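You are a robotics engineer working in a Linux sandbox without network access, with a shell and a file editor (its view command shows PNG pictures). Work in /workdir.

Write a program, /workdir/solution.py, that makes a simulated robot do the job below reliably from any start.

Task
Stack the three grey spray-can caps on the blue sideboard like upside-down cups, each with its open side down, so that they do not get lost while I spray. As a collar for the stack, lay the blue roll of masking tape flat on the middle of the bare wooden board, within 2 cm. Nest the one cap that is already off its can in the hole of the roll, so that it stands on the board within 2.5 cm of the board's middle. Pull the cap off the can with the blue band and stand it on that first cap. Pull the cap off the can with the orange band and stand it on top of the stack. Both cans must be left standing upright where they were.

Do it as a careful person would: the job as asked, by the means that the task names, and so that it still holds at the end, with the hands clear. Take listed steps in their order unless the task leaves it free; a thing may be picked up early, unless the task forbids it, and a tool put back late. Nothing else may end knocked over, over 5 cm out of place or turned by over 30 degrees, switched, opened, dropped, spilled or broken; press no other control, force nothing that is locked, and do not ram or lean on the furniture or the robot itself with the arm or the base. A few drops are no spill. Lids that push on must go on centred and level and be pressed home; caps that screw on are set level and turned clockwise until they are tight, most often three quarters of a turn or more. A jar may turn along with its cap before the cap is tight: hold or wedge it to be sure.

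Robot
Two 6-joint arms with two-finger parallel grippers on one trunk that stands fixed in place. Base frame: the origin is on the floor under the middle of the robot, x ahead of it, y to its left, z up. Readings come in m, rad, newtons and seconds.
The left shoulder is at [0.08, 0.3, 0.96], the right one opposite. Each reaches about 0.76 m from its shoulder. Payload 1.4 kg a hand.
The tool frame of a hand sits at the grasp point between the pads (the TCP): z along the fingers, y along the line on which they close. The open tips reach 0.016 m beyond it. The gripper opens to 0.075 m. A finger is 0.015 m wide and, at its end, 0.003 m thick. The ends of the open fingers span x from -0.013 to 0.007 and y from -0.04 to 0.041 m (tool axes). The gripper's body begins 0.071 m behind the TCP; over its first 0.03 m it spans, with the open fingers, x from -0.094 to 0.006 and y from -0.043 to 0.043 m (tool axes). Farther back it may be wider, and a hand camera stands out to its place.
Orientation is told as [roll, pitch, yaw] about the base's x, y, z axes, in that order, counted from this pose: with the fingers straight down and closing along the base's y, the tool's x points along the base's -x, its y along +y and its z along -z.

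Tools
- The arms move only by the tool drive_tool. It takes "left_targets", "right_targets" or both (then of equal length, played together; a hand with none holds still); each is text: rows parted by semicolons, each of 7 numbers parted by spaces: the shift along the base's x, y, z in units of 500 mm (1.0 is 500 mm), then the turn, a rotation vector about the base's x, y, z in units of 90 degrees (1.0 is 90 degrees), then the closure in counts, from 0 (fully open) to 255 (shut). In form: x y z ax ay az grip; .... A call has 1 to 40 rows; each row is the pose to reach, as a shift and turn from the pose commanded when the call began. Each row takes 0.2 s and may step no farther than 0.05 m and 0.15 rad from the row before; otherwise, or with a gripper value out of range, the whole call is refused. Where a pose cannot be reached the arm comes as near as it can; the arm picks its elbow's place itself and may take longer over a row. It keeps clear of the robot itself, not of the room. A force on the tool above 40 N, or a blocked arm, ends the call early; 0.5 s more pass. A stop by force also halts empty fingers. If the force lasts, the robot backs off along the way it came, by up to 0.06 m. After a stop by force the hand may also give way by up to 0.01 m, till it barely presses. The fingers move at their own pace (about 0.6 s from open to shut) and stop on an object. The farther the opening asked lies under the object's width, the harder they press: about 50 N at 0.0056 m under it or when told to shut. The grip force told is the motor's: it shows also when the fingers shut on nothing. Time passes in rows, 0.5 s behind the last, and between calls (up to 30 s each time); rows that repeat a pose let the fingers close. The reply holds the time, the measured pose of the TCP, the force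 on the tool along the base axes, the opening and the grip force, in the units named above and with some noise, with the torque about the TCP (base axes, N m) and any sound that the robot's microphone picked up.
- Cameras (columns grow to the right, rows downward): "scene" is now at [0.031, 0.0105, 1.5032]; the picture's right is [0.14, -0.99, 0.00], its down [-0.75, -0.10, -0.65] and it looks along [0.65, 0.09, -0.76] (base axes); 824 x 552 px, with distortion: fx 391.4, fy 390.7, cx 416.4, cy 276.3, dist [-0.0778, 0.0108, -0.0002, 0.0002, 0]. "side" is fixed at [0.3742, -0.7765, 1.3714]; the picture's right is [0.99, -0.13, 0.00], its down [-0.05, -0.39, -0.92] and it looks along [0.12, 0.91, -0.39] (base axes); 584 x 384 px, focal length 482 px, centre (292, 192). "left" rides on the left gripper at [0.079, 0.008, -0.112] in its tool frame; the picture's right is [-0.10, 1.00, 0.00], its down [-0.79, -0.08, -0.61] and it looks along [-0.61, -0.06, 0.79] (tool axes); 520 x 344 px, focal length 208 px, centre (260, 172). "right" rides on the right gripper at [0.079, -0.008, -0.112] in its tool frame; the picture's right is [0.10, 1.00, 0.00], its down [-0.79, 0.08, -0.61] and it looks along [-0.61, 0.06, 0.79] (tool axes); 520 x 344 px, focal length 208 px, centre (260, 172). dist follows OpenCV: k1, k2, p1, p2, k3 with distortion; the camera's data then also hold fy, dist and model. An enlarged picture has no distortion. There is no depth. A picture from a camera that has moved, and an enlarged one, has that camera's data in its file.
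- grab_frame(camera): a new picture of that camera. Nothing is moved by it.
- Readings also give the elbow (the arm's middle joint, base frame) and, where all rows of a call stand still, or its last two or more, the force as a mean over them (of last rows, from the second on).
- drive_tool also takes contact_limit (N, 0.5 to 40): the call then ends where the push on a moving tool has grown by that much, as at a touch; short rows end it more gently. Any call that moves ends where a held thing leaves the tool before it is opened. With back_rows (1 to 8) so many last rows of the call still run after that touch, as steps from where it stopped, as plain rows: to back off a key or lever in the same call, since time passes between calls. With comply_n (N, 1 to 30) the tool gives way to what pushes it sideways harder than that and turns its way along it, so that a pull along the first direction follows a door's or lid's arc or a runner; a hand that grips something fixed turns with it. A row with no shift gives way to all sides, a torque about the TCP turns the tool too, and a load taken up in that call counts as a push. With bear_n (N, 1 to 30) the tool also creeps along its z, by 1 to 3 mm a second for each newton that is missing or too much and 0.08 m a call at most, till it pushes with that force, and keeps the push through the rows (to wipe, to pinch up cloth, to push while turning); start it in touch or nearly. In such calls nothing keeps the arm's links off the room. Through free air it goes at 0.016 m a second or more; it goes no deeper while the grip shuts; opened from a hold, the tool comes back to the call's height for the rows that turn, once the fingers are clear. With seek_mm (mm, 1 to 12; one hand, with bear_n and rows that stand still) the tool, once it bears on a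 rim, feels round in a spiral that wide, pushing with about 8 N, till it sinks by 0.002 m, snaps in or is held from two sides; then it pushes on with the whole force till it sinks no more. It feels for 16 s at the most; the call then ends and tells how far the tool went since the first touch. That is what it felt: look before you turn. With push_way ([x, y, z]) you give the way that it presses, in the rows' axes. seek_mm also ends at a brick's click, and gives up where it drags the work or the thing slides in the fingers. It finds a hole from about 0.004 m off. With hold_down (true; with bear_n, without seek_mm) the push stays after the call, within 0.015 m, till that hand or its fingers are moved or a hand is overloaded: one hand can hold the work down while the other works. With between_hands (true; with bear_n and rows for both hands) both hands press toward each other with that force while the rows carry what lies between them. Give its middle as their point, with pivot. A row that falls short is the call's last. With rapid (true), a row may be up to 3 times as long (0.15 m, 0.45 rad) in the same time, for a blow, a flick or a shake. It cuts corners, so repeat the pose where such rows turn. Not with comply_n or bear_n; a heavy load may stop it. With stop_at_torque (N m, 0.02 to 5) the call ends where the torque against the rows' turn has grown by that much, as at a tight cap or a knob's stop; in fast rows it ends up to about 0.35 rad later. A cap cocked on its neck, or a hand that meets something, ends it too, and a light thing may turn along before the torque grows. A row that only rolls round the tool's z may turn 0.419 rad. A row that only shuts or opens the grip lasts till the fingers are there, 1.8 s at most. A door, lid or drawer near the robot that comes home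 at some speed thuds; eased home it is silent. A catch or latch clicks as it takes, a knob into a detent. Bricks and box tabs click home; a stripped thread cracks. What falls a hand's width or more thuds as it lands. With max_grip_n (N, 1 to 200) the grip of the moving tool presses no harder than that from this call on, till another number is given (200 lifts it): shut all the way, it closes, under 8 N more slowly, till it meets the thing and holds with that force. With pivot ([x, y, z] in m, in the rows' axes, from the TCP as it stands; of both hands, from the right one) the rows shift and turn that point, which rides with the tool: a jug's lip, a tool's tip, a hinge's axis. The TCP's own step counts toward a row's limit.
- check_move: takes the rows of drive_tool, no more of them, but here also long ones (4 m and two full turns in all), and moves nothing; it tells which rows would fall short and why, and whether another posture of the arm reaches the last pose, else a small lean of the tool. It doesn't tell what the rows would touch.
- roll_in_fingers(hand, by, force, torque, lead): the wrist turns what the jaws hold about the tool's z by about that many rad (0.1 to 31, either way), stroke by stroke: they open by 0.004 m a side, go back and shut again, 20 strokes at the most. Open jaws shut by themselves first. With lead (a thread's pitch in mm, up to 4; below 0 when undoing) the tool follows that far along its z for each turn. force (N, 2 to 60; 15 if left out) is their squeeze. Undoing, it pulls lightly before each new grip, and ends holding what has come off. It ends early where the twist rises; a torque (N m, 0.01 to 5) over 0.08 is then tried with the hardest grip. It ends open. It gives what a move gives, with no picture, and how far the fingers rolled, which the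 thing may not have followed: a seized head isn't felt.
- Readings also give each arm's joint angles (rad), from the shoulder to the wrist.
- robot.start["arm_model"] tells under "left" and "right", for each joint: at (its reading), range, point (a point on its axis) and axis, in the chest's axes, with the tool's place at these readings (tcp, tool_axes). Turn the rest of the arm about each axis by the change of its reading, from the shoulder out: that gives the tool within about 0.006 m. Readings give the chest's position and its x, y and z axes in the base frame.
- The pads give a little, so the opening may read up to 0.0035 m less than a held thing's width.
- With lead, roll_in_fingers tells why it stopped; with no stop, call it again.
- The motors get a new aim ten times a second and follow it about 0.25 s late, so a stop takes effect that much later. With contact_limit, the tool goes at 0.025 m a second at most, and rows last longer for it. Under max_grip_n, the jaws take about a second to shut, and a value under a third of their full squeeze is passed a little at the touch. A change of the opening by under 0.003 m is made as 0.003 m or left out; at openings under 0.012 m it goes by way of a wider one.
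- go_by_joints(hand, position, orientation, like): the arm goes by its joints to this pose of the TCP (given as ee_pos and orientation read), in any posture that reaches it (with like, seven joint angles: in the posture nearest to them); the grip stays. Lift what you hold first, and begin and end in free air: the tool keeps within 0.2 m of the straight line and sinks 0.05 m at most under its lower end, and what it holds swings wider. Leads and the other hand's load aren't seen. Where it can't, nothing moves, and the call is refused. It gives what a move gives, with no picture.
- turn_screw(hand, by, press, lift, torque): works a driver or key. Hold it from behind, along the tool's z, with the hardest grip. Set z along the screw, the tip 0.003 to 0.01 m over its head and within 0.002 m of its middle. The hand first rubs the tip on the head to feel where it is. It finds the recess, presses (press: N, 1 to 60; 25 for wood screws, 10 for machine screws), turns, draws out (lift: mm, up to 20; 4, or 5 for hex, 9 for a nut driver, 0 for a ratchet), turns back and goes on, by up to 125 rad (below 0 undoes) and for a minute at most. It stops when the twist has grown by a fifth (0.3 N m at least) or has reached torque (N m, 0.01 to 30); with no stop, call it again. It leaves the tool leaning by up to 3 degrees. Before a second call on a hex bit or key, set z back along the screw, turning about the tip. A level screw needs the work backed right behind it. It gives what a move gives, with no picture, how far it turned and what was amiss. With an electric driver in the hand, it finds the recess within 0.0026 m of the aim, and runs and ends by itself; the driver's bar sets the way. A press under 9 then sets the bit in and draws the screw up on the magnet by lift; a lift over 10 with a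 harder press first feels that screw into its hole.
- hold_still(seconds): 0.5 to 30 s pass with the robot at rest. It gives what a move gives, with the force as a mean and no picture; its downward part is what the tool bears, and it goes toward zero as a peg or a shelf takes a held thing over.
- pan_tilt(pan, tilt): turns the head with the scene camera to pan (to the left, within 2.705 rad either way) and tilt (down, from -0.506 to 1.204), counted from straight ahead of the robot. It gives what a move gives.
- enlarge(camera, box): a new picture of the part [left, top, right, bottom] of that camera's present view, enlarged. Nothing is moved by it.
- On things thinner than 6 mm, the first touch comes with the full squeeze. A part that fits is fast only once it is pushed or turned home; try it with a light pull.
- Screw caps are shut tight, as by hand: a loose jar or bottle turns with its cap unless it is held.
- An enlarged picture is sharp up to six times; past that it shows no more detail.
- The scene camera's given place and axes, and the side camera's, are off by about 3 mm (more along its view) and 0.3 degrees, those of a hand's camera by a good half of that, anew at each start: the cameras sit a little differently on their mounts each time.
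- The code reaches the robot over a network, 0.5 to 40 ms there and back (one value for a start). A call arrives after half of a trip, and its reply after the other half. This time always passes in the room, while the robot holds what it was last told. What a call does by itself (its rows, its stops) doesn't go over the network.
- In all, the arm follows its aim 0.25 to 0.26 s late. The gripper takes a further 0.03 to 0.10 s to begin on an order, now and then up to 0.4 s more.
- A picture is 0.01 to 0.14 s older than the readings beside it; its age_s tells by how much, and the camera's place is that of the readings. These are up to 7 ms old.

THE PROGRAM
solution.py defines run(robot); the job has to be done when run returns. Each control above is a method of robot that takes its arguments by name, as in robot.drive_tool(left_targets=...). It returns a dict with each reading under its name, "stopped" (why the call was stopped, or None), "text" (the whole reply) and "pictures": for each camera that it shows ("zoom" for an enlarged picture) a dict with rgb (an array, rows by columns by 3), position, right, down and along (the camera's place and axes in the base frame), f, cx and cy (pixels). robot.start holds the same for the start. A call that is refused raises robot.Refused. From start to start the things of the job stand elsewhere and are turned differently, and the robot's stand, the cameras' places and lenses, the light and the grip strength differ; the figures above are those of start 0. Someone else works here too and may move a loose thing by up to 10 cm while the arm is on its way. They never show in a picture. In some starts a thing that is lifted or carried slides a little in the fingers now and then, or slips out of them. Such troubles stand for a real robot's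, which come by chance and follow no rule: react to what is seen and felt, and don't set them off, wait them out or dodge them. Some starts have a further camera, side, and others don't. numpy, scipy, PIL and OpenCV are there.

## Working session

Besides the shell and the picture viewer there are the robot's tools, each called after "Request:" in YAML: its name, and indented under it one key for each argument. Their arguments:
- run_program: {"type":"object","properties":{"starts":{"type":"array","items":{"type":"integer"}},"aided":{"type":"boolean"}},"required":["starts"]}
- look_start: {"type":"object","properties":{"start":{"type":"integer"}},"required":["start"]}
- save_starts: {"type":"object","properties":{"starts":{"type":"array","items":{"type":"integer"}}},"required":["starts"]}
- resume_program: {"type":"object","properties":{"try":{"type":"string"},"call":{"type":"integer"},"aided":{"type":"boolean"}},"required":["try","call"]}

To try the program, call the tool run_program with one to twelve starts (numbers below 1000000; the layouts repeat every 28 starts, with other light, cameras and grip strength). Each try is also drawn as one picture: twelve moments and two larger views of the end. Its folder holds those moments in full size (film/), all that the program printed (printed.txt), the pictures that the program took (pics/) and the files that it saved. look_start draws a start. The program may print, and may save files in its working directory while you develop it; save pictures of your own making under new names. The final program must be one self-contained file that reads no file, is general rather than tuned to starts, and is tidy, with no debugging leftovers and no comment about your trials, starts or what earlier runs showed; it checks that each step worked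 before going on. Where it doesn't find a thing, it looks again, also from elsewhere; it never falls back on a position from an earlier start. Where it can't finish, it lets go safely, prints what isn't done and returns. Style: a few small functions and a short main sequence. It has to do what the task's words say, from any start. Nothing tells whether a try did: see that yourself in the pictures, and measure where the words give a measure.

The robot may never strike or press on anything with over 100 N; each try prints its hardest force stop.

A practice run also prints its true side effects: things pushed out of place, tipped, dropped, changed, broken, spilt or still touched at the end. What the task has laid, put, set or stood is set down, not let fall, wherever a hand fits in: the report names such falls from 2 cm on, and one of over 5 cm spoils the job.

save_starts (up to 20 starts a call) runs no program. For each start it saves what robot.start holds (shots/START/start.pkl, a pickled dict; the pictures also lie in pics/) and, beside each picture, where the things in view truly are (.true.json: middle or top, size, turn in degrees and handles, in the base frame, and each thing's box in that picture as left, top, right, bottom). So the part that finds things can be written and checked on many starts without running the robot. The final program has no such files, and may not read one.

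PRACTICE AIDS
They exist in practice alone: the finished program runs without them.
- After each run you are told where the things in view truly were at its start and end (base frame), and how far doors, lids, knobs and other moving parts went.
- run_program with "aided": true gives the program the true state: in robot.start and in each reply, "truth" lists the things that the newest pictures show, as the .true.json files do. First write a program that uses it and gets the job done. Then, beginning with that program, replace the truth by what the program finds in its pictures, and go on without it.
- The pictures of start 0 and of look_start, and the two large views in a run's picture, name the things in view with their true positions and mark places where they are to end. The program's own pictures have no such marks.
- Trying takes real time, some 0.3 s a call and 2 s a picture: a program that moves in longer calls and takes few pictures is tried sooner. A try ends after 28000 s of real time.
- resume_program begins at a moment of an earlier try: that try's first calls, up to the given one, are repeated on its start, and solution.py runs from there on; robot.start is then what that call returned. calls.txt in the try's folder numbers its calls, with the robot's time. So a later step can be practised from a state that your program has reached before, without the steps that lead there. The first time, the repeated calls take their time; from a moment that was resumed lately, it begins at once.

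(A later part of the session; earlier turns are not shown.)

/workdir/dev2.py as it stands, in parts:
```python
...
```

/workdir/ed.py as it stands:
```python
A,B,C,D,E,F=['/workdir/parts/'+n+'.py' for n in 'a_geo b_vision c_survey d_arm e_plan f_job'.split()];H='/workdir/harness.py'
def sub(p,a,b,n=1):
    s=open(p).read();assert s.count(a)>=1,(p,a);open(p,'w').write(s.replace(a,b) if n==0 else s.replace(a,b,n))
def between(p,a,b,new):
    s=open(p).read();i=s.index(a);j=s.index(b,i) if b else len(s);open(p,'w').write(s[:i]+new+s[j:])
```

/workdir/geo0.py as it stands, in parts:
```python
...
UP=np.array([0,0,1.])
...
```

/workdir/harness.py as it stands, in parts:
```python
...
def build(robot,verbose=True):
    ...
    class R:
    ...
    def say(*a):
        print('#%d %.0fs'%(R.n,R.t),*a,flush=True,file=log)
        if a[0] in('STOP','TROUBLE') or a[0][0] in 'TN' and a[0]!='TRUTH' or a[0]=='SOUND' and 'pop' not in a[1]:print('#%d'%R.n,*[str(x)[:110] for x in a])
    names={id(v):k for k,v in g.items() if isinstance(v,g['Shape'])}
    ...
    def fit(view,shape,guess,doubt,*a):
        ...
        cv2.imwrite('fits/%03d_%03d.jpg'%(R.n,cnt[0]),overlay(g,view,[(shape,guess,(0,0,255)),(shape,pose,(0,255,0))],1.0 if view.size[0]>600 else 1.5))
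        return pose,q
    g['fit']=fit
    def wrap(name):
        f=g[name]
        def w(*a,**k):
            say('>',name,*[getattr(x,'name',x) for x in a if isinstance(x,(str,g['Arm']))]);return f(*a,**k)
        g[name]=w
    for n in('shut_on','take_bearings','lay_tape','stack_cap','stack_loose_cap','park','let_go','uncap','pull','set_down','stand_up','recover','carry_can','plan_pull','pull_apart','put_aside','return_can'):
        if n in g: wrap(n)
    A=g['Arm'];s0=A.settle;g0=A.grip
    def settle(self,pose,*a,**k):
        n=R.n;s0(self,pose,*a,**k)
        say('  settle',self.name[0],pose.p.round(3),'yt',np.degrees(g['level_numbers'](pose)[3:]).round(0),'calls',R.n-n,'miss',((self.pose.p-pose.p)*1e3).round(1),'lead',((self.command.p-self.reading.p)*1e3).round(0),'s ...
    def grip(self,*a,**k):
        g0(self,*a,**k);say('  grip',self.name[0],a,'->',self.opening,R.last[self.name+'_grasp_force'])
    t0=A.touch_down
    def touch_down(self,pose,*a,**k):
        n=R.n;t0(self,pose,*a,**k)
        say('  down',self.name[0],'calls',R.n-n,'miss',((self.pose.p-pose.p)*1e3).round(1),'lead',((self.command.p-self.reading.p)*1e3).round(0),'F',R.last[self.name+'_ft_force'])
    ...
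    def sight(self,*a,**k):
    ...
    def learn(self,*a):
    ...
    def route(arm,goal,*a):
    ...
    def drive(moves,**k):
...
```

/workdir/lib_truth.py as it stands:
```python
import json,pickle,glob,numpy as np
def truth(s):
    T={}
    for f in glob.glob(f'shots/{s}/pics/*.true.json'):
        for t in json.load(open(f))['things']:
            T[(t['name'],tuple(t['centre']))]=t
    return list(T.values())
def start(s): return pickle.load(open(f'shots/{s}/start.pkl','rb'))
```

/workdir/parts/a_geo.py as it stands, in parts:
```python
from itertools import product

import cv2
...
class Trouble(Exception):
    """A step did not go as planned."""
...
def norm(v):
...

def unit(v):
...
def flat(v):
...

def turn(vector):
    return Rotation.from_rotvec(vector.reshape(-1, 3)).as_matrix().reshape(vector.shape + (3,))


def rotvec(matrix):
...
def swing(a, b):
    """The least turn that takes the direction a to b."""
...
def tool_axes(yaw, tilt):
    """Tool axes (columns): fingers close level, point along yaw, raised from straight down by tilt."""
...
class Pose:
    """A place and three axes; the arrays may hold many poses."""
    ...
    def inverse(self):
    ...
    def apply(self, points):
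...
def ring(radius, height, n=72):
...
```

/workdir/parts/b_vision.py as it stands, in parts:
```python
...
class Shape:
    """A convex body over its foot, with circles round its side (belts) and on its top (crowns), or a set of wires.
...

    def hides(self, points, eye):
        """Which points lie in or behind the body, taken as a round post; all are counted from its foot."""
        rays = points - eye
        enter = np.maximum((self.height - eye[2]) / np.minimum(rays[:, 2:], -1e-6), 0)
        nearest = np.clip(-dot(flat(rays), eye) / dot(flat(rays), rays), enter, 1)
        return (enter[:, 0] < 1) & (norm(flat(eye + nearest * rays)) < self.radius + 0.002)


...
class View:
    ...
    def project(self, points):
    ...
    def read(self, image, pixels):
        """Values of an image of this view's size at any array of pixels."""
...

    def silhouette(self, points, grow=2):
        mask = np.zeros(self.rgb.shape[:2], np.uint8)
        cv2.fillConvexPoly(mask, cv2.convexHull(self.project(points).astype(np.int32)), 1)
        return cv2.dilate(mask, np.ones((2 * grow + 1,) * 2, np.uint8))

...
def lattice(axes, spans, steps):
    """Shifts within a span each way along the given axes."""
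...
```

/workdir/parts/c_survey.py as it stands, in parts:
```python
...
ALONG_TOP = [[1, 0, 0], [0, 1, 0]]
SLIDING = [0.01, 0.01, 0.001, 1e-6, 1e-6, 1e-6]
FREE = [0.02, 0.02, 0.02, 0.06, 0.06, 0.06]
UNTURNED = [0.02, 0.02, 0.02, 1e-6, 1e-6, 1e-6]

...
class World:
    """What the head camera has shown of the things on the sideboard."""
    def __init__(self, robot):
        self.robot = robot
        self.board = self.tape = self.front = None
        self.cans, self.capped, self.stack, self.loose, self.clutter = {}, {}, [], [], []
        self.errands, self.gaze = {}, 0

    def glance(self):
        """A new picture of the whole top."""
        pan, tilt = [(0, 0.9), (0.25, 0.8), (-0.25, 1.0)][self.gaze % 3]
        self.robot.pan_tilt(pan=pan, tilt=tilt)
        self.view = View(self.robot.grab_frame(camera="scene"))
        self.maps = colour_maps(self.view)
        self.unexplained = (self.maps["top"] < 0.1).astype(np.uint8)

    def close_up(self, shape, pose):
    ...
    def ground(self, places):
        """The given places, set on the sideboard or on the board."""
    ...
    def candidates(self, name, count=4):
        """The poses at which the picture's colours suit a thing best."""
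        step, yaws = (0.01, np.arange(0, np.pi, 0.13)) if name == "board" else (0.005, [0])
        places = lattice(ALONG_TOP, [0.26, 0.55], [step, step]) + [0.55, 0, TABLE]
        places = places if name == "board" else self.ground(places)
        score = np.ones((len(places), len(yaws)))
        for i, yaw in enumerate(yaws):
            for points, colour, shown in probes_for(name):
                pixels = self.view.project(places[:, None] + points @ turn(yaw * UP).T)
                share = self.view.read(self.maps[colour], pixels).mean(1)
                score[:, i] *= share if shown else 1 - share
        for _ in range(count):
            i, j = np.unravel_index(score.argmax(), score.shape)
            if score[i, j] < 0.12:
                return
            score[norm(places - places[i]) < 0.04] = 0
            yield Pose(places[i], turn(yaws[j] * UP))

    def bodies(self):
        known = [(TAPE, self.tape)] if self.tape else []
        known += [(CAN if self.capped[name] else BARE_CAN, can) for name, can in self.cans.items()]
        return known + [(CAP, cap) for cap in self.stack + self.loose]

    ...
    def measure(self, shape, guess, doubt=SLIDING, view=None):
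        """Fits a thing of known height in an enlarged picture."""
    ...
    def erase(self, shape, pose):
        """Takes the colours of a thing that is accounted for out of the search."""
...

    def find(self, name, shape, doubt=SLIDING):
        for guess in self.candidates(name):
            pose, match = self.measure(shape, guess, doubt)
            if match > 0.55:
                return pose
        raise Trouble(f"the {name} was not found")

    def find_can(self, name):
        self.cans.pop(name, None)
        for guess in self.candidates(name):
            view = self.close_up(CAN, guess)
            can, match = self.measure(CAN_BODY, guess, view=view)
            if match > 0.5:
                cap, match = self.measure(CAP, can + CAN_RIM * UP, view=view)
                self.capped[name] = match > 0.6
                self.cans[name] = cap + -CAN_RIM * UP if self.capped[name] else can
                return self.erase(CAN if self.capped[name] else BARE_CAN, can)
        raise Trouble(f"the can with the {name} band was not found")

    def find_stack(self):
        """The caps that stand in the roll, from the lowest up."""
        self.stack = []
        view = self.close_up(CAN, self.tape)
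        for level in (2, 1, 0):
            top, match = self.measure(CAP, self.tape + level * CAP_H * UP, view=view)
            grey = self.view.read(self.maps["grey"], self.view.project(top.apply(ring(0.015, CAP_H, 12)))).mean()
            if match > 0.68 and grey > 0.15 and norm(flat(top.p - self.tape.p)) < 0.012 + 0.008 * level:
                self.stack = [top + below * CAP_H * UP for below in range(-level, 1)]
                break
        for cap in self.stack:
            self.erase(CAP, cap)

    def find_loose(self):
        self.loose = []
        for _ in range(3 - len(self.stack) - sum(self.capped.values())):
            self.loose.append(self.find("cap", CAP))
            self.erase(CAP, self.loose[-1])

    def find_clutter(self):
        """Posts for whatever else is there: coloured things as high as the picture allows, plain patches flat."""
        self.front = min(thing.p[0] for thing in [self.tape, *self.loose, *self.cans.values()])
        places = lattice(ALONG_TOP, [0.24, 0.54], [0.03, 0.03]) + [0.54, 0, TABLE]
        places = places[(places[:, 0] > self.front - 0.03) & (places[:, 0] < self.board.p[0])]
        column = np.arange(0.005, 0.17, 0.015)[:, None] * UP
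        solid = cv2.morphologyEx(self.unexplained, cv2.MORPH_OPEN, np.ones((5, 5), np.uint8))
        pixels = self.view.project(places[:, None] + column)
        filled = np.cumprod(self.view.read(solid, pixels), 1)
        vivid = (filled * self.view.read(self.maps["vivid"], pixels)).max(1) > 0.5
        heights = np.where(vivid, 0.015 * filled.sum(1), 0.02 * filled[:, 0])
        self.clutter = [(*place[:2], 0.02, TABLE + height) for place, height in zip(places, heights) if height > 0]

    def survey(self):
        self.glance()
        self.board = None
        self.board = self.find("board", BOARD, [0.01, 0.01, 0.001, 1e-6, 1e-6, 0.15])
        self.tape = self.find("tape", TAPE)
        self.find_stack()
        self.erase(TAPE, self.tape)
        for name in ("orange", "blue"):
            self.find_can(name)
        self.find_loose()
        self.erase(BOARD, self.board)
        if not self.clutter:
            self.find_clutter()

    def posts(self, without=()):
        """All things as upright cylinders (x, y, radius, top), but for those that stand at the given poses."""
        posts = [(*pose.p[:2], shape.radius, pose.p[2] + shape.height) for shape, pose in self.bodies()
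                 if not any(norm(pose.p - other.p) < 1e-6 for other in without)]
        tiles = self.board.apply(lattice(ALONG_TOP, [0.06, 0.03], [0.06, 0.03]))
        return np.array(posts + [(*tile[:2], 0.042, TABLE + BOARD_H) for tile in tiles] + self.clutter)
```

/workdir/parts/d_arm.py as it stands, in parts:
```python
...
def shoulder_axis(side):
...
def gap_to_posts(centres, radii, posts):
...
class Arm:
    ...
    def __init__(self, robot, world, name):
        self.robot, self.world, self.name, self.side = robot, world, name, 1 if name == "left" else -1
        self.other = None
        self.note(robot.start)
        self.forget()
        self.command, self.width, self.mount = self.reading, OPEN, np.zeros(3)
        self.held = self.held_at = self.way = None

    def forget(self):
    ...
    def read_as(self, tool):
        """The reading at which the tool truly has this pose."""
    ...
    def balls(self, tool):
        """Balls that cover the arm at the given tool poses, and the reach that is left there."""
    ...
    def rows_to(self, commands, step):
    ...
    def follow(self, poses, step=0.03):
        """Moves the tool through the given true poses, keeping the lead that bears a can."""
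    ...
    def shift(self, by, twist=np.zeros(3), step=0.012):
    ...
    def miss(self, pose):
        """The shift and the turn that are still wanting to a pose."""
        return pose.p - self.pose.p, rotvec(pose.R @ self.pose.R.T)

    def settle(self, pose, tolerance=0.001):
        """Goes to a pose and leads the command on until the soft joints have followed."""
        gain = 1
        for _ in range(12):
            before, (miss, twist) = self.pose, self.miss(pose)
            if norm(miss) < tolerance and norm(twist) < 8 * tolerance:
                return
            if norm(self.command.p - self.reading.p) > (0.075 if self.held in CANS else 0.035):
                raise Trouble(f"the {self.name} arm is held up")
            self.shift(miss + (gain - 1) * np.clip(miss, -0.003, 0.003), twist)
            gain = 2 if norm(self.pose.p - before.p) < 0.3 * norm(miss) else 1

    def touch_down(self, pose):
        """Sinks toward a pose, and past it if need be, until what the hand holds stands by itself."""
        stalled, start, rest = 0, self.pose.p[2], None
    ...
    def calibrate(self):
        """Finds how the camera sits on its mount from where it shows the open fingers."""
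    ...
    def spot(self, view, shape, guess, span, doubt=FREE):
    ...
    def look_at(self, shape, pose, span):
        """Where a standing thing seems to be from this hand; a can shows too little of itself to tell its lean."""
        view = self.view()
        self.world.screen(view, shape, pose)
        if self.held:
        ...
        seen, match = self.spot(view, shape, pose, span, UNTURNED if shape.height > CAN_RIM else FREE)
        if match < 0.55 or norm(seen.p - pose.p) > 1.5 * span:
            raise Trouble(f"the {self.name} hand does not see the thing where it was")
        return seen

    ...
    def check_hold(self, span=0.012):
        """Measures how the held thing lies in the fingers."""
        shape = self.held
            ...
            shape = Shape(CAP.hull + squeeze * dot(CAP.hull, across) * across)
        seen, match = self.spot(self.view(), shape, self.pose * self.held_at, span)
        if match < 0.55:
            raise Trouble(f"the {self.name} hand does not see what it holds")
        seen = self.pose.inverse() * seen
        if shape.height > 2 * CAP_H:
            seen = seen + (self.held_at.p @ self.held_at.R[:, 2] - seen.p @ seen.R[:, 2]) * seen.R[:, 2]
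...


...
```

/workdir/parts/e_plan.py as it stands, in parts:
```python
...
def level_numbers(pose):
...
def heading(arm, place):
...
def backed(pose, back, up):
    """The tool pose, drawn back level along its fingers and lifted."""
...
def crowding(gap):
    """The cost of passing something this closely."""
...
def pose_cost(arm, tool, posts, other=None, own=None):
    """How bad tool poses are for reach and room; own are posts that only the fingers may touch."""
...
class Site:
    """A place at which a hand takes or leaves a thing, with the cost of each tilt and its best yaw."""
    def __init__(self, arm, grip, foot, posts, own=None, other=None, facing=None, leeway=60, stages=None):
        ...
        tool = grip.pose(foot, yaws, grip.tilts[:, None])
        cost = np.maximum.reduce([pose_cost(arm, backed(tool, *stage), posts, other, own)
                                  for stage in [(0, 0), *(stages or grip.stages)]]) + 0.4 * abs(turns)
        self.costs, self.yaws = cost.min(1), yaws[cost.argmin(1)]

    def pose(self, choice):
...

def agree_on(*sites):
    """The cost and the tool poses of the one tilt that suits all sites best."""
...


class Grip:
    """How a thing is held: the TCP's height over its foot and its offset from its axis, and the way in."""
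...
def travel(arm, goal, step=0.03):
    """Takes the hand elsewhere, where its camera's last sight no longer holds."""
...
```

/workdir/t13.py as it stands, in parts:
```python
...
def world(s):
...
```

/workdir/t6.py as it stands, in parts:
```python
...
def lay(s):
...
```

```bash
cd /workdir && cp -r parts parts_v2 && cat > e1.py <<'EOF'
from ed import *
sub(A,"from itertools import product\n","from contextlib import suppress\nfrom itertools import product\n")
sub(A,'''def turn(vector):''','''def clipped(v, most):
    return unit(v) * min(norm(v), most)


def turn(vector):''')
# ---- survey
sub(C,'''SLIDING = [0.01, 0.01, 0.001, 1e-6, 1e-6, 1e-6]
''','''SLIDING = [0.01, 0.01, 0.001, 1e-6, 1e-6, 1e-6]
TURNING = [0.01, 0.01, 0.001, 1e-6, 1e-6, 0.15]
''')
sub(C,'''        self.errands, self.gaze = {}, 0
''','''        self.homes, self.lay_bys, self.attempt = {}, {}, 0
''')
sub(C,"[self.gaze % 3]","[self.attempt % 3]")
sub(C,'''        places = places if name == "board" else self.ground(places)
''','''        places = places if name == "board" else self.ground(places)
''')
between(C,"    def find(self, name, shape","    def find_can(",'''    def find_board(self):
        for guess in [self.board] * bool(self.board) + list(self.candidates("board")):
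            view, fits = self.close_up(BOARD, guess), []
            for yaw in (0, 0.07, -0.07, 0.14, -0.14):
                fits.append(self.measure(BOARD, guess * Pose(R=turn(yaw * UP)), TURNING, view))
                if fits[-1][1] > 0.8:
                    break
            board, match = max(fits, key=lambda result: result[1])
            if match > 0.6:
                self.board = board
                return
        raise Trouble("the board was not found")

    def find(self, name, shape):
        for guess in self.candidates(name):
            pose, match = self.measure(shape, guess)
            if match > 0.55:
                return pose
        raise Trouble(f"the {name} was not found")

''')
between(C,"    def find_stack(self):","    def find_clutter(",'''    def find_stack(self):
        """The caps that stand in the roll, from the lowest up."""
        expected, self.stack = len(self.stack), []
        view = self.close_up(CAN, self.tape)
        for level in (2, 1, 0):
            top, match = self.measure(CAP, self.tape + level * CAP_H * UP, view=view)
            grey = self.view.read(self.maps["grey"], self.view.project(top.apply(ring(0.015, CAP_H, 12)))).mean()
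            clear = match > (0.55 if 0 < level < expected else 0.72) and grey > 0.15
            if clear and norm(flat(top.p - self.tape.p)) < 0.012 + 0.008 * level:
                self.stack = [top + below * CAP_H * UP for below in range(-level, 1)]
                break
        for cap in self.stack:
            self.erase(CAP, cap)

    def missing_caps(self):
        return 3 - len(self.stack) - len(self.loose) - sum(self.capped.values())

    def find_loose(self):
        """The caps that are neither stacked nor on a can; their greys darken in the order of the stack."""
        self.loose = []
        with suppress(Trouble):
            while self.missing_caps() > 0:
                self.loose.append(self.find("cap", CAP))
                self.erase(CAP, self.loose[-1])
        self.loose.sort(key=lambda cap: -self.view.lightness(cap.apply(ring(0.015, CAP_H, 12))))

''')
sub(C,'''        self.board = None
        self.board = self.find("board", BOARD, [0.01, 0.01, 0.001, 1e-6, 1e-6, 0.15])
''','''        self.find_board()
''')
sub(C,'''        if not self.clutter:
            self.find_clutter()
''','''        if not self.clutter and not self.missing_caps():
            self.find_clutter()

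    def is_bare(self, places, radius):
        """Whether the head camera has shown nothing but the sideboard's top round these places."""
        return self.view.read(self.maps["top"], self.view.project(places[:, None] + ring(radius, 0, 16))).min(1) > 0.1
''')
sub(C,'''        posts = [(*pose.p[:2], shape.radius, pose.p[2] + shape.height) for shape, pose in self.bodies()
''','''        posts = [shape.post(pose.p)[0] for shape, pose in self.bodies()
''')
sub(C,'''        known += [(CAN if self.capped[name] else BARE_CAN, can) for name, can in self.cans.items()]
''','''        known += [(self.can_shape(name), can) for name, can in self.cans.items()]
''')
sub(C,'''    def bodies(self):''','''    def can_shape(self, name):
        return CAN if self.capped[name] else BARE_CAN

    def bodies(self):''')
sub(C,"self.erase(CAN if self.capped[name] else BARE_CAN, can)","self.erase(self.can_shape(name), can)")
sub(B,'''    def hides(self, points, eye):''','''    def post(self, foot):
        """The body as an upright cylinder: x, y, radius and top."""
        return np.array([[*foot[:2], self.radius, foot[2] + self.height]])

    def hides(self, points, eye):''')
sub(B,'''    def silhouette(self''','''    def lightness(self, points):
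        return np.median(self.read(self.lab, self.project(points))[:, 0])

    def silhouette(self''')
# ---- arm
sub(D,'''        """The shift and the turn that are still wanting to a pose."""
        return pose.p - self.pose.p, rotvec(pose.R @ self.pose.R.T)
''','''        """The shift and the turn that are still wanting to a pose, less what is too small a turn to be seen."""
        twist = rotvec(pose.R @ self.pose.R.T)
        return pose.p - self.pose.p, twist - clipped(twist, 0.012)
''')
sub(D,'''            gain = 2 if norm(self.pose.p - before.p) < 0.3 * norm(miss) else 1
''','''            gain = 2 if norm(self.pose.p - before.p) < 0.3 * norm(miss) else 1
        if norm(self.miss(pose)[0]) > 0.008:
            raise Trouble(f"the {self.name} arm does not get there")
''')
between(D,"    def touch_down(self","    def grip(self",'''    def touch_down(self, pose, seen=False):
        """Sinks to a pose; unless the ground there was seen, it goes on until the load stands by itself."""
        stalled, start, rest = 0, self.pose.p[2], None
        for _ in range(60):
            before, (miss, twist) = self.pose.p[2], self.miss(pose)
            if seen and -miss[2] < 0.002:
                return
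            self.shift(0.5 * flat(miss) - (0.002 if seen and -miss[2] < 0.007 else 0.003) * UP, 0.5 * twist)
            stalled = stalled + 1 if before - self.pose.p[2] < 0.0007 else 0
            push = self.reading.p[2] - self.command.p[2]
            if not (stalled and rest):
                rest = self.command if push > 0 else None
            near = -miss[2] < (0.004 if start - before > 0.003 else 0.001)
            if rest and stalled >= 2 and (near or push > 0.02):
                return drive({self: self.rows_to([rest], 0.012)})
        raise Trouble(f"the {self.name} hand found nothing to stand its load on")

''')
sub(D,'''        if match < 0.55 or norm(seen.p - pose.p) > 1.5 * span:
''','''        if match < 0.55:
            match = fit(view, shape, seen, FREE)[1]
        if match < 0.55 or norm(seen.p - pose.p) > 1.5 * span:
''')
between(D,"        seen, match = self.spot(self.view(), shape, self.pose * self.held_at, span)","        seen = self.pose.inverse() * seen",'''        view, fits = self.view(), []
        for pivot in (0, 0.25, -0.25, 0.5, -0.5):
            fits.append(self.spot(view, shape, self.pose * Pose(R=turn(np.array([0, pivot, 0]))) * self.held_at, span))
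            if fits[-1][1] > 0.65 or self.held in CANS:
                break
        seen, match = max(fits, key=lambda result: result[1])
        if match < 0.55:
            raise Trouble(f"the {self.name} hand does not see what it holds")
''')
sub(D,"        self.other = None\n","        self.other, self.oriented = None, False\n")
# ---- plan
sub(E,'''        cost = np.maximum.reduce([pose_cost(arm, backed(tool, *stage), posts, other, own)
                                  for stage in [(0, 0), *(stages or grip.stages)]]) + 0.4 * abs(turns)
''','''        cost = np.maximum.reduce([pose_cost(arm, backed(tool, *stage), posts, other, own)
                                  for stage in [(0, 0), *(stages or grip.stages)]])
        cost += 0.4 * abs(turns - (0, 0, 0.45, -0.45)[arm.world.attempt % 4])
''')
EOF
python e1.py && grep -h "fit held\|fit TAPE hand\|fit CAN hand\|fit BARE" runs/025_start1[1237]/log.txt | awk '{print $4, $(NF-2), $NF}' | sort | awk '{n[$1]++; if($2>m[$1])m[$1]=$2; if(!( $1 in q)||$3<q[$1])q[$1]=$3} END{for(k in n)print k,n[k],m[k],q[k]}'; cat t6.py | head -30; python - <<'EOF'
import sys; sys.argv=['x']
from t6 import lay
for s in (5,6,10): print(s, lay(s)[:5], lay(s)[6])
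EOF
```

```text
TAPE 71 5.9 0.87
BARE_CAN 16 1.7 0.81
held 77 5.7 0.80
CAN 70 1.7 0.55
from geo0 import *
from lib_truth import *
def cyl(c,r,posts):
    o=np.full(c.shape[:-2],1.)
    for x,y,R,top in posts:
        h=np.hypot(c[...,0]-x,c[...,1]-y)-R;v=c[...,2]-top
        d=np.where((h>0)&(v>0),np.hypot(h,v),np.maximum(h,v))-r;o=np.minimum(o,d.min(-1))
    return o
Y,T=np.meshgrid(np.radians(np.arange(-60,61,5)),np.radians(np.arange(20,96,2.5)));Y=Y.ravel();T=T.ravel()
def best(side,xy,z,posts,off=0,edge=.33,cap=0.03,full=False,own=None):
    yaw=np.arctan2(xy[1]-.3*side,xy[0]-.06)+Y;R=axes(yaw,T);p=np.r_[xy,z]+off*R[...,1]
    c,r,sl,q=arm_balls(side,p,R)
    cl=cyl(c,r,posts);tb=np.where(c[...,0]+r>edge,c[...,2]-r-.8,1)[:,:-16].min(-1);cl=np.minimum(cl,tb+0.01)
    if own is not None: cl=np.minimum(cl,cyl(c[:,:-16],r[:-16],[own])+0.015)
    cl=np.where(sl>0.08,cl,-1)
    if full: return c,r,cl
    sc=np.minimum(cl,cap)-0.005*abs(Y)-0.005*abs(T-.9);i=sc.argmax()
    return ('%3d(%3d,%2d)'%(cl[i]*1e3,np.degrees(Y[i]).round(),np.degrees(T[i]).round()) if cl[i]>-1 else '     --    '),cl[i]
def lay(s):
    Tt=truth(s);g=lambda n:[t['centre'][:2] for t in Tt if t['name']==n]
    b,o=sorted(g('spray can'),key=lambda t:-t[1]);lid=[t['centre'][:2] for t in Tt if t['name']=='lid' and t['centre'][2]<.9][0]
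    v=g('hand vacuum')[0];cl=[(v[0]-.174*k,v[1]+.985*k,.05,.956) for k in(-.05,0,.05,.1,.14)]+[(*g('dial')[0],.033,.86)]
    return b,o,lid,g('masking tape')[0],g('bare sample board')[0],cl,v[0]-.2
if __name__=='__main__':
  for s in range(28):
    b,o,lid,tape,bd,cl,edge=lay(s);out='%2d'%s
    cans=[(*b,.033,.999),(*o,.033,.999)]
    for side in(1,-1):
        out+=' || '+max((best(side,bd,.843,cans+cl+[(*lid,.033,.851)],off,edge) for off in(-.047,.047)),key=lambda a:a[1])[0]
        out+=best(side,bd,.86,cans+cl,0,edge)[0]+best(side,bd,.905,[(*b,.033,.979),cans[1]]+cl,0,edge)[0]+best(side,bd,.956,[(*b,.033,.979),(*o,.033,.979)]+cl,0,edge)[0]
5 ([0.472, 0.29], [0.527, -0.163], [0.503, -0.03], [0.445, 0.148], [0.731, -0.073]) 0.36999999999999994
6 ([0.445, 0.166], [0.495, -0.202], [0.46, -0.102], [0.423, 0.005], [0.691, 0.03]) 0.36999999999999994
10 ([0.417, 0.182], [0.412, -0.185], [0.46, -0.093], [0.475, 0.014], [0.699, -0.035]) 0.36999999999999994
```

```bash
cd /workdir && cat > parts/f_job.py <<'EOF'

# ---------------------------------------------------------------- handling things

TAPE_GRIPS = [Grip(0.023, (30, 70), 45, [(0.015, 0.055), (0, 0.026)], way * 0.047, 0.042, 30, (0.012, 0.03))
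              for way in (1, -1)]
LOOSE_GRIP = Grip(0.045, (46, 70), 56, [(0.06, 0.04), (0.03, 0.012)], force=15, back=0.003)
PULL_GRIP = Grip(0.036, (44, 60), 54, [(0.07, 0.015), (0.035, 0.003)], force=200, back=0.003)
CAN_GRIP = Grip(0.11, (82, 88), 86, [(0.075, 0.02), (0.04, 0.005)], force=200)
HOVER = Grip(0.13, (40, 60), 50, [], back=0.06)


def park_pose(arm):
    place = np.array([0.3, 0.42 * arm.side, 1.08])
    return Pose(place, tool_axes(heading(arm, place), 1.05))


def unfold(arms):
    """Lifts both hands from between the things and takes them out of the head camera's way."""
    drive({arm: arm.rows_to([Pose([*arm.pose.p[:2], 1.07], tool_axes(0, 0.6)), park_pose(arm)], 0.025) for arm in arms})
    for arm in arms:
        arm.calibrate()


def park(arm):
    if norm(arm.pose.p - park_pose(arm).p) > 0.05:
        travel(arm, park_pose(arm))


def take_bearings(arms, world):
    """Learns the offsets of the joints from looks at the roll and the board in several postures."""
    tape, board = world.tape, world.board
    for arm in arms:
        arm.forget()
        for shape, thing, lean in [(TAPE, tape, 0), (TAPE, tape, -0.8), (TAPE, tape, 0.6), (BOARD, board, 0)]:
            facing = heading(arm, thing.p) + lean * arm.side
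            cost, (tool,) = agree_on(Site(arm, HOVER, thing.p, world.posts(), facing=facing, leeway=20 if lean else 40))
            if cost < 0.8 or not arm.offsets.any():
                travel(arm, tool)
                arm.learn(shape, thing)
        park(arm)
    world.survey()
    if max(norm(world.tape.p - tape.p), norm(world.board.p - board.p)) > 0.008:
        raise Trouble("the roll or the board has moved meanwhile")
    world.has_bearings = True


def approach(arm, tool, shape, thing):
    """Goes to a pose short of a thing and sees from there where it truly is."""
    travel(arm, tool)
    if arm.held:
        arm.check_hold()
    arm.sight(shape, thing, 0.025)


def shut_on(arm, shape, thing, grip, tool):
    """Steers the fingers round a thing by the hand's camera and shuts them."""
    arm.width = grip.width
    approach(arm, backed(tool, *grip.stages[0]), shape, thing)
    arm.way = grip
    for stage in [*grip.stages[1:], (0, 0)]:
        for _ in range(3):
            arm.settle(backed(tool, *stage), 0.0015)
            if arm.sight(shape, thing) < 0.002:
                break
    arm.grip(0, grip.force)
    if not grip.holds[0] < arm.opening < grip.holds[1]:
        raise Trouble("the fingers did not shut on the thing")


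def take(arm, shape, thing, grip, tool):
    shut_on(arm, shape, thing, grip, tool)
    arm.held, arm.held_at = shape, arm.pose.inverse() * thing
    arm.check_hold()


def lift(arm, height):
    arm.settle(arm.pose + height * UP, 0.004)
    arm.check_hold()


def righting(arm, tool):
    """The turn from a tool pose that makes the held thing upright."""
    return rotvec(swing(tool.R @ arm.held_at.R[:, 2], UP))


def tool_for(arm, foot, tool, most=0.15):
    """The pose near the given one in which the held thing stands at a place, righted by a limited turn."""
    R = turn(clipped(righting(arm, tool), most)) @ tool.R
    load = Pose(R=R) * arm.held_at
    return Pose(foot - flat(load.p) - load.apply(arm.held.hull)[:, 2].min() * UP, R)


def aim(arm, foot, tool):
    """The pose in which the held thing stands upright at a place, if the hold still allows that."""
    if norm(righting(arm, tool)) > 0.2:
        raise Trouble(f"the thing has turned in the {arm.name} hand")
    return tool_for(arm, foot, tool)


def let_go(arm):
    """Opens the fingers and draws them back the way they came."""
    grip, arm.held, arm.way = arm.way, None, None
    arm.grip(grip.width)
    raised = arm.reading + 0.008 * UP
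    drive({arm: arm.rows_to([raised, backed(raised, *grip.stages[0])], 0.008)})


def free_spots(world, posts, radius):
    """Places on the open middle of the sideboard, where both hands can work."""
    spots = lattice(ALONG_TOP, [0.04, 0.2], [0.04, 0.04]) + [max(world.front, 0.4) + 0.04, 0, TABLE]
    gaps = gap_to_posts(spots[:, None], radius, posts)
    return spots[gaps >= min(0.03, gaps.max())]


def put_aside(arm):
    """Stands the held cap or roll on a free spot from which either hand can take it."""
    world, grip, posts = arm.world, arm.way, arm.world.posts()
    leaning = 8 * abs(grip.tilts - level_numbers(tool_for(arm, UP, arm.pose, np.pi))[4])
    site = min((Site(arm, grip, spot, posts) for spot in free_spots(world, posts, arm.held.radius)),
               key=lambda site: (site.costs + leaning).min() + abs(site.foot[1])
               + sum(Site(one, LOOSE_GRIP, site.foot, posts).costs.min() for one in (arm, arm.other)))
    tool = site.pose((site.costs + leaning).argmin())
    travel(arm, tool_for(arm, site.foot + 0.035 * UP, tool, 0.06), 0.02)
    with suppress(Trouble):
        arm.check_hold()
    arm.touch_down(tool_for(arm, site.foot, tool, 0.06))
    if arm.held is CAP:
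        world.loose.append(Pose(site.foot))
    else:
        world.tape = Pose(site.foot)
    let_go(arm)


# ---------------------------------------------------------------- the cans

def can_site(arm, foot, posts, **how):
    return Site(arm, CAN_GRIP, foot, posts, CAN.post(foot), **how)


def take_can(arm, name, tool):
    can = arm.world.cans[name]
    take(arm, arm.world.can_shape(name), can, CAN_GRIP, tool)
    arm.world.homes.setdefault(name, can)


def stand_can(arm, foot=None, tool=None):
    """Stands the held can at a place, or where it is, and keeps it in the fingers."""
    foot = arm.world.ground((arm.pose * arm.held_at).p) if foot is None else foot
    arm.touch_down(tool_for(arm, foot, tool or arm.pose))


def carry_can(arm, name, foot, tool):
    """Carries the held can low over the top and stands it at a place."""
    del arm.world.cans[name]
    try:
        lift(arm, 0.022)
        arm.follow(route(arm, aim(arm, foot + 0.026 * UP, tool)), 0.015)
        arm.check_hold()
        stand_can(arm, foot, tool)
    finally:
        arm.world.cans[name] = Pose(flat((arm.pose * arm.held_at).p) + TABLE * UP)
    if (arm.pose * arm.held_at).p[2] > TABLE + 0.018:
        raise Trouble("the can has slid in the fingers")


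def move_can(arms, world, name, place):
    can = world.cans[name]
    posts = world.posts(without=[can])
    _, (pick, put), arm = cheapest((*agree_on(can_site(arm, can.p, posts), can_site(arm, place.p, posts)), arm)
                                   for arm in arms)
    take_can(arm, name, pick)
    carry_can(arm, name, place.p, put)
    let_go(arm)


def make_room(arm, tools):
    """Stands a can aside for a while if the arm would brush it in one of these poses; tells whether it did."""
    world, arms = arm.world, (arm, arm.other)
    centres, radii = (np.concatenate(part) for part in zip(*(arm.balls(tool)[:2] for tool in tools)))
    for name, can in world.cans.items():
        if gap_to_posts(centres, radii, world.can_shape(name).post(can.p)) < 0.006:
            posts = world.posts(without=[can])
            spots = lattice(ALONG_TOP, [0.09, 0.15], [0.03, 0.03]) + can.p
            spots = spots[world.is_bare(spots, 0.05) & (abs(spots[:, 1]) > 0.2)]
            if len(spots):
                _, spot = cheapest((crowding(gap_to_posts(centres, radii, CAN.post(spot)) - 0.04) + 3 * norm(spot - can.p)
                                    + min(can_site(one, spot, posts).costs.min() for one in arms), spot) for spot in spots)
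                world.lay_bys[name] = Pose(spot)
                move_can(arms, world, name, Pose(spot))
                return True
    return False


# ---------------------------------------------------------------- the roll and the stack

def lay_tape(arms, world):
    tape, goal = world.tape, world.board.p + BOARD_H * UP
    posts = world.posts(without=[tape])
    _, (pick, put), arm, grip = cheapest(
        (*agree_on(Site(arm, grip, tape.p, posts), Site(arm, grip, goal, posts[posts[:, 3] > goal[2]])), arm, grip)
        for arm in arms for grip in TAPE_GRIPS)
    if make_room(arm, [pick, put]):
        return
    take(arm, TAPE, tape, grip, pick)
    world.tape = None
    lift(arm, 0.035)
    approach(arm, backed(aim(arm, goal, put), 0.03, 0.04), BOARD, world.board)
    arm.settle(aim(arm, goal + 0.016 * UP, put), 0.003)
    arm.check_hold()
    arm.sight(BOARD, world.board)
    arm.touch_down(aim(arm, goal, put))
    world.tape = Pose(goal)
    let_go(arm)


def stack_site(arm, grip):
    world = arm.world
    foot = world.stack[-1].p + CAP_H * UP if world.stack else world.tape.p
    return Site(arm, grip, foot, world.posts(without=world.stack + world.loose + [world.tape]))


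def stack_cap(arm, put):
    """Stands the held cap in the roll or on the top cap."""
    world = arm.world
    under = world.stack[-1] if world.stack else world.tape
    base = Shape(CAP.hull, collar=world.tape.p - under.p) if world.stack else TAPE
    rim = under.p + base.height * UP
    foot = rim if world.stack else under.p
    approach(arm, backed(aim(arm, rim, put), 0.06, 0.035), base, under)
    for gap, tolerance in [(0.022, 0.006), (0.012 if world.stack else 0.007, 0.002)]:
        for _ in range(5):
            arm.settle(aim(arm, rim + gap * UP, put), 0.6 * tolerance)
            arm.check_hold()
            arm.sight(base, under)
            if norm(arm.miss(aim(arm, rim + gap * UP, put))[0]) < tolerance:
                break
    arm.touch_down(aim(arm, foot, put), seen=True)
    world.stack.append(Pose(foot))
    let_go(arm)


def stack_loose_cap(arms, world):
    cap = world.loose[0]
    posts = world.posts(without=[cap])
    _, (pick, put), arm = cheapest((*agree_on(Site(arm, LOOSE_GRIP, cap.p, posts), stack_site(arm, LOOSE_GRIP)), arm)
                                   for arm in arms)
    if make_room(arm, [pick, put]):
        return
    take(arm, CAP, cap, LOOSE_GRIP, pick)
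    world.loose.remove(cap)
    lift(arm, 0.035)
    stack_cap(arm, put)


def unstack_cap(arms, world):
    cap = world.stack.pop()
    _, (pick,), arm = cheapest((*agree_on(stack_site(arm, LOOSE_GRIP)), arm) for arm in arms)
    take(arm, CAP, cap, LOOSE_GRIP, pick + (cap.p - (world.stack[-1].p + CAP_H * UP if world.stack else world.tape.p)))
    lift(arm, 0.04)
    put_aside(arm)


# ---------------------------------------------------------------- pulling the caps off

def plan_pull(holder, puller, can, berth):
    """A work spot, the holder's poses at the can, there and at the berth, and the puller's on the cap and the stack."""
    posts = holder.world.posts(without=[can])
    here, back = (can_site(holder, place.p, posts) for place in (can, berth))
    stack = stack_site(puller, PULL_GRIP)
    direct = stack.costs.min() < min(3, 1 + min(stack_site(arm, LOOSE_GRIP).costs.min() for arm in (holder, puller)))
    plans = []
    for spot, yaw in product(free_spots(holder.world, posts, CAP_R), -holder.side * np.radians([65, 80, 95])):
        cost, holding = agree_on(here, can_site(holder, spot, posts, facing=yaw, leeway=0, stages=[(0, 0.03)]), back)
        cap = Site(puller, PULL_GRIP, spot + CAN_RIM * UP, posts, other=holder.balls(holding[1])[:2],
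                   facing=yaw + holder.side * np.pi, leeway=35, stages=[*PULL_GRIP.stages, (0, 0.07)])
        more, (pull, put) = agree_on(cap, stack if direct else cap)
        plans.append((cost + more + 4 * abs(spot[1]) + norm(spot - can.p), spot, *holding, pull, put if direct else None))
    return cheapest(plans)[1:]


def pull_apart(holder, puller):
    """Draws the cap up ever harder, at last with a tug, while the other hand keeps the can down; both stay level."""
    starts, rests = ({arm: getattr(arm, what) for arm in (holder, puller)} for what in ("pose", "command"))

    def parted():
        return holder.miss(starts[holder])[0][2] - puller.miss(starts[puller])[0][2] > 0.022

    while not parted() and puller.command.p[2] - puller.reading.p[2] < 0.095:
        moves = {}
        for arm, way in ((holder, -0.003), (puller, 0.005)):
            miss, twist = arm.miss(starts[arm])
            by = 0.5 * flat(miss) + (way + min(miss[2], 0) * (arm is holder)) * UP
            moves[arm] = [Pose(arm.command.p + by, turn(0.5 * twist) @ arm.command.R)]
        drive(moves)
    if not parted():
        drive({arm: [arm.command + way * share * UP for share in (0.5, 1.5, 2.5)]
               for arm, way in ((holder, -0.03), (puller, 0.045))})
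    done = parted()
    if done:
        rests[puller] = puller.read_as(starts[puller] + max(0.06, puller.pose.p[2] - starts[puller].p[2]) * UP)
    drive({arm: arm.rows_to([rest], 0.015) for arm, rest in rests.items()})
    if not done:
        raise Trouble("the cap does not come off")


def uncap(arms, world, name):
    can = world.cans[name]
    berth = world.lay_bys.get(name, world.homes.get(name, can))
    holder, puller = sorted(arms, key=lambda arm: norm(berth.p - shoulder_axis(arm.side)))
    spot, pick, hold, back, pull, put = plan_pull(holder, puller, can, berth)
    take_can(holder, name, pick)
    carry_can(holder, name, spot, hold)
    can = world.cans[name]
    shut_on(puller, CAN_TOP, can, PULL_GRIP, pull + (can.p - spot))
    puller.held_at = puller.pose.inverse() * (can + CAN_RIM * UP)
    pull_apart(holder, puller)
    world.capped[name], holder.held, puller.held = False, BARE_CAN, CAP
    puller.check_hold()
    aside = can.p + [0, 0.13 * puller.side, 0.26]
    travel(puller, Pose(aside, tool_axes(heading(puller, aside), level_numbers(pull)[4])))
    carry_can(holder, name, berth.p, back)
    let_go(holder)
    park(holder)
    if put is None:
        put_aside(puller)
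    else:
        stack_cap(puller, put)


# ---------------------------------------------------------------- the job

def next_step(arms, world):
    """The first part of the job that is not done, and what does it."""
    if not world.has_bearings:
        return "the hands have not found their bearings", lambda: take_bearings(arms, world)
    for name, home in world.homes.items():
        berth = home if len(world.stack) == 3 else world.lay_bys.get(name, home)
        if not world.capped[name] and norm(world.cans[name].p - berth.p) > 0.02:
            return f"the can with the {name} band is not back in its place", lambda: move_can(arms, world, name, berth)
    if world.missing_caps():
        raise Trouble("not all caps were found")
    if norm(flat(world.tape.p - world.board.p)) > (0.018 if world.stack else 0.013):
        return "the roll is not on the board's middle", lambda: (unstack_cap if world.stack else lay_tape)(arms, world)
    if world.loose:
        return "a loose cap is not stacked", lambda: stack_loose_cap(arms, world)
    for name in ("blue", "orange"):
        if world.capped[name]:
            return f"the can with the {name} band still has its cap", lambda: uncap(arms, world, name)
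    return None, None


def free_hands(arms):
    """Puts down whatever the hands still hold and takes them clear."""
    for arm in arms:
        if arm.way and (not arm.held or arm.opening < arm.way.holds[0]):
            let_go(arm)
    for arm in arms:
        if arm.held in CANS:
            stand_can(arm)
            let_go(arm)
    for arm in sorted(arms, key=lambda arm: arm.held is not None):
        if arm.held:
            put_aside(arm)
        park(arm)


def run(robot):
    world = World(robot)
    arms = left, right = Arm(robot, world, "left"), Arm(robot, world, "right")
    left.other, right.other = right, left
    wanting = "the things were not found"
    for _ in range(40):
        try:
            free_hands(arms) if world.board else unfold(arms)
            world.survey()
            wanting, step = next_step(arms, world)
            if step is None:
                return print("The caps are stacked in the roll and both cans are in their places.")
            step()
            world.attempt = 0
        except (Trouble, robot.Refused) as trouble:
            print(f"Setback: {trouble}.")
            world.attempt += 1
            if world.attempt > 8:
                break
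    with suppress(Trouble, robot.Refused):
        free_hands(arms)
    print(f"The job is not done: {wanting}.")
EOF
cat > e2.py <<'EOF'
from ed import *
sub(D,"self.other, self.oriented = None, False","self.other = None")
sub(C,"self.homes, self.lay_bys, self.attempt = {}, {}, 0","self.homes, self.lay_bys, self.has_bearings, self.attempt = {}, {}, False, 0")
sub(E,'''def agree_on(''','''def cheapest(plans):
    return min(plans, key=lambda plan: plan[0])


def agree_on(''')
sub(H,"if a[0] in('STOP','TROUBLE') or","if a[0] in('STOP','TROUBLE') or a[0][:3] in('Set','The') or")
sub(H,"'put_aside','return_can')","'put_aside','move_can','unstack_cap','stand_can','turn_cap')")
EOF
python e2.py && cat > t21.py <<'EOF'
from t13 import *
import time
for s in map(int,sys.argv[1:]) if sys.argv[1:] else range(28):
    w,arms=world(s);w.tape=Pose(w.board.p+BOARD_H*UP);w.stack=[w.tape];w.loose=[];out='%2d'%s
    for name in ('blue','orange'):
        can=w.cans[name];holder,puller=sorted(arms,key=lambda arm: norm(can.p - shoulder_axis(arm.side)))
        t=time.time();spot,pick,hold,back,pull,put=plan_pull(holder,puller,can,can)
        posts=w.posts(without=[can])
        out+=' | %s %s spot %s hold y%d c%.1f pull y%d t%d c%.1f %s %.0fs'%(holder.name[0],can.p[:2],spot[:2].round(2),np.degrees(level_numbers(hold)[3]),pose_cost(holder,hold,posts),*np.degrees(level_numbers(pull)[3:]),pose_cost(puller,pull,posts,holder.balls(hold)[:2]),'D' if put else '-',time.time()-t)
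        w.capped[name]=False;w.stack.append(w.stack[-1]+CAP_H*UP)
    print(out)
EOF
python t21.py
```

```text
 0 | l [0.568 0.252] spot [0.41 0.  ] hold y-80 c0.0 pull y100 t54 c0.2 D 7s | r [ 0.551 -0.222] spot [0.41 0.  ] hold y80 c0.0 pull y-100 t54 c0.2 - 7s
 1 | l [0.595 0.091] spot [0.47 0.  ] hold y-80 c0.0 pull y95 t59 c0.2 D 6s | r [ 0.432 -0.238] spot [0.43 0.  ] hold y80 c0.0 pull y-100 t54 c0.2 - 7s
 2 | l [0.542 0.22 ] spot [0.44 0.  ] hold y-80 c0.0 pull y100 t54 c0.2 D 5s | r [ 0.402 -0.178] spot [0.4 0. ] hold y80 c0.0 pull y-100 t59 c0.2 D 6s
 3 | l [0.449 0.131] spot [0.45 0.  ] hold y-95 c0.2 pull y84 t59 c0.2 D 5s | r [ 0.511 -0.205] spot [0.49 0.  ] hold y80 c0.0 pull y-95 t59 c0.8 D 5s
 4 | l [0.491 0.164] spot [0.46 0.  ] hold y-80 c0.0 pull y95 t59 c0.3 D 5s | r [ 0.577 -0.186] spot [0.46 0.  ] hold y95 c0.2 pull y-70 t59 c0.5 D 4s
 5 | l [0.472 0.29 ] spot [0.44 0.  ] hold y-95 c0.2 pull y84 t54 c0.2 - 5s | r [ 0.527 -0.163] spot [0.44 0.  ] hold y80 c0.0 pull y-100 t58 c0.2 - 8s
 6 | l [0.445 0.166] spot [0.42 0.  ] hold y-95 c0.2 pull y84 t54 c0.2 - 6s | r [ 0.495 -0.202] spot [0.5 0. ] hold y80 c0.0 pull y-90 t59 c0.7 D 6s
 7 | l [0.389 0.293] spot [0.4 0. ] hold y-80 c0.0 pull y100 t59 c0.2 D 6s | r [ 0.517 -0.133] spot [0.44 0.  ] hold y80 c0.0 pull y-100 t56 c0.2 D 8s
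 8 | l [0.411 0.205] spot [0.41 0.  ] hold y-95 c0.2 pull y84 t54 c0.2 - 7s | r [ 0.483 -0.228] spot [0.45 0.  ] hold y80 c0.0 pull y-100 t59 c0.2 D 6s
 9 | l [0.533 0.206] spot [0.44 0.04] hold y-80 c0.0 pull y100 t59 c0.2 D 4s | r [ 0.449 -0.229] spot [0.44 0.  ] hold y95 c0.2 pull y-84 t59 c0.2 D 4s
10 | l [0.417 0.182] spot [0.45 0.  ] hold y-80 c0.0 pull y100 t59 c0.2 D 6s | r [ 0.412 -0.185] spot [0.45 0.  ] hold y80 c0.0 pull y-100 t59 c0.2 - 6s
11 | l [0.41  0.246] spot [0.41 0.  ] hold y-80 c0.0 pull y100 t58 c0.2 D 7s | r [ 0.547 -0.209] spot [0.45 0.  ] hold y80 c0.0 pull y-100 t59 c0.2 D 7s
12 | l [0.623 0.053] spot [0.46 0.  ] hold y-80 c0.0 pull y95 t54 c0.2 D 6s | r [ 0.549 -0.312] spot [0.46 0.  ] hold y80 c0.0 pull y-100 t59 c0.2 - 5s
13 | l [0.494 0.275] spot [0.46 0.  ] hold y-95 c0.2 pull y80 t59 c0.3 D 4s | r [ 0.517 -0.191] spot [0.46 0.  ] hold y95 c0.2 pull y-84 t54 c0.2 - 5s
14 | l [0.511 0.325] spot [0.45 0.12] hold y-80 c0.2 pull y80 t59 c0.6 D 3s | r [ 0.498 -0.071] spot [0.45 0.  ] hold y80 c0.0 pull y-100 t59 c0.2 D 5s
15 | l [0.481 0.187] spot [0.46 0.  ] hold y-80 c0.0 pull y95 t56 c0.2 - 5s | r [ 0.607 -0.122] spot [ 0.46 -0.04] hold y80 c0.0 pull y-75 t59 c0.5 D 6s
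16 | l [0.389 0.296] spot [0.44 0.  ] hold y-80 c0.0 pull y100 t54 c0.2 D 6s | r [ 0.387 -0.172] spot [0.4 0. ] hold y80 c0.0 pull y-100 t59 c0.2 D 7s
17 | l [0.445 0.172] spot [0.44 0.04] hold y-80 c0.0 pull y100 t59 c0.2 D 5s | r [ 0.519 -0.261] spot [ 0.44 -0.12] hold y65 c0.0 pull y-95 t59 c0.5 D 4s
18 | l [0.474 0.186] spot [0.45 0.  ] hold y-80 c0.0 pull y95 t59 c0.2 D 4s | r [ 0.415 -0.207] spot [0.42 0.  ] hold y95 c0.2 pull y-80 t58 c0.3 D 4s
19 | l [0.625 0.198] spot [0.49 0.  ] hold y-95 c0.3 pull y84 t56 c0.2 - 4s | r [ 0.41  -0.174] spot [0.41 0.  ] hold y80 c0.0 pull y-100 t59 c0.2 D 6s
20 | l [0.368 0.242] spot [0.4 0. ] hold y-80 c0.0 pull y100 t54 c0.2 D 5s | r [ 0.527 -0.204] spot [0.44 0.  ] hold y80 c0.0 pull y-100 t58 c0.2 D 5s
21 | l [0.543 0.246] spot [0.41 0.12] hold y-80 c0.2 pull y75 t59 c1.1 D 4s | r [ 0.429 -0.082] spot [0.41 0.  ] hold y80 c0.0 pull y-100 t54 c0.2 D 7s
22 | l [0.431 0.089] spot [0.45 0.  ] hold y-80 c0.0 pull y100 t59 c0.2 D 5s | r [ 0.425 -0.238] spot [ 0.41 -0.04] hold y80 c0.0 pull y-95 t44 c0.8 - 3s
23 | l [0.541 0.211] spot [0.41 0.  ] hold y-80 c0.0 pull y100 t59 c0.2 D 6s | r [ 0.529 -0.199] spot [0.41 0.  ] hold y80 c0.0 pull y-100 t59 c0.2 D 7s
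24 | l [0.478 0.286] spot [0.46 0.  ] hold y-95 c0.2 pull y64 t59 c0.8 D 6s | r [ 0.462 -0.182] spot [0.46 0.  ] hold y95 c0.2 pull y-84 t54 c0.2 - 8s
25 | l [0.539 0.198] spot [0.46 0.  ] hold y-95 c0.2 pull y84 t59 c0.2 D 6s | r [ 0.531 -0.204] spot [0.46 0.  ] hold y95 c0.2 pull y-84 t59 c0.2 D 5s
26 | l [0.423 0.132] spot [0.42 0.  ] hold y-80 c0.0 pull y100 t54 c0.2 D 7s | r [ 0.437 -0.309] spot [0.5 0. ] hold y95 c0.4 pull y-84 t58 c0.2 - 4s
27 | l [0.471 0.296] spot [0.46 0.  ] hold y-95 c0.2 pull y84 t48 c0.2 - 4s | r [ 0.551 -0.117] spot [0.46 0.  ] hold y80 c0.0 pull y-95 t54 c0.3 D 7s
```

```bash
cd /workdir && cat > e3.py <<'EOF'
from ed import *
between(F,"def pull_apart(","def uncap(",'''def pull_apart(holder, puller):
    """Draws the cap up ever harder, at last with a tug, while the other hand keeps the can down; both stay level."""
    starts = {arm: arm.pose for arm in (holder, puller)}
    rests = {arm: arm.command for arm in (holder, puller)}

    def parted():
        return holder.miss(starts[holder])[0][2] - puller.miss(starts[puller])[0][2] > 0.022

    def strained(arm, by):
        miss, twist = arm.miss(starts[arm])
        by = 0.5 * flat(miss) + (by + min(miss[2], 0) * (arm is holder)) * UP
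        return [Pose(arm.command.p + by, turn(0.5 * twist) @ arm.command.R)]

    with suppress(Trouble):
        for _ in range(30):
            if not parted() and puller.command.p[2] - puller.reading.p[2] < 0.092:
                drive({holder: strained(holder, -0.003), puller: strained(puller, 0.005)})
        if not parted():
            drive({arm: [arm.command + step * count * UP for count in (0.5, 1.5, 2.5)]
                   for arm, step in ((holder, -0.03), (puller, 0.045))})
    done = parted()
    if done:
        rests[puller] = puller.read_as(starts[puller] + max(0.06, puller.pose.p[2] - starts[puller].p[2]) * UP)
    drive({arm: arm.rows_to([rest], 0.015) for arm, rest in rests.items()})
    if not done:
        raise Trouble("the cap does not come off")


''')
between(F,"def unstack_cap(","# ---------------------------------------------------------------- pulling",'''def unstack_cap(arms, world):
    cap = world.stack[-1]
    posts = world.posts(without=world.stack + [world.tape])
    _, (pick,), arm = cheapest((*agree_on(Site(arm, LOOSE_GRIP, cap.p, posts)), arm) for arm in arms)
    take(arm, CAP, cap, LOOSE_GRIP, pick)
    world.stack.pop()
    lift(arm, 0.04)
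    put_aside(arm)


''')
sub(F,'''        if arm.held:
            put_aside(arm)
        park(arm)''','''        if arm.held:
            arm.shift(0.03 * UP)
            put_aside(arm)
        park(arm)''')
EOF
python e3.py && python -c "
import glob
g={}
for f in sorted(glob.glob('parts/*.py')): exec(open(f).read(),g)
print('ok')"; cat solution.py
```

```text
ok
import sys; sys.path.insert(0,'/workdir')
import harness
def run(robot):
    g,robot=harness.build(robot)
    g['run'](robot)
```

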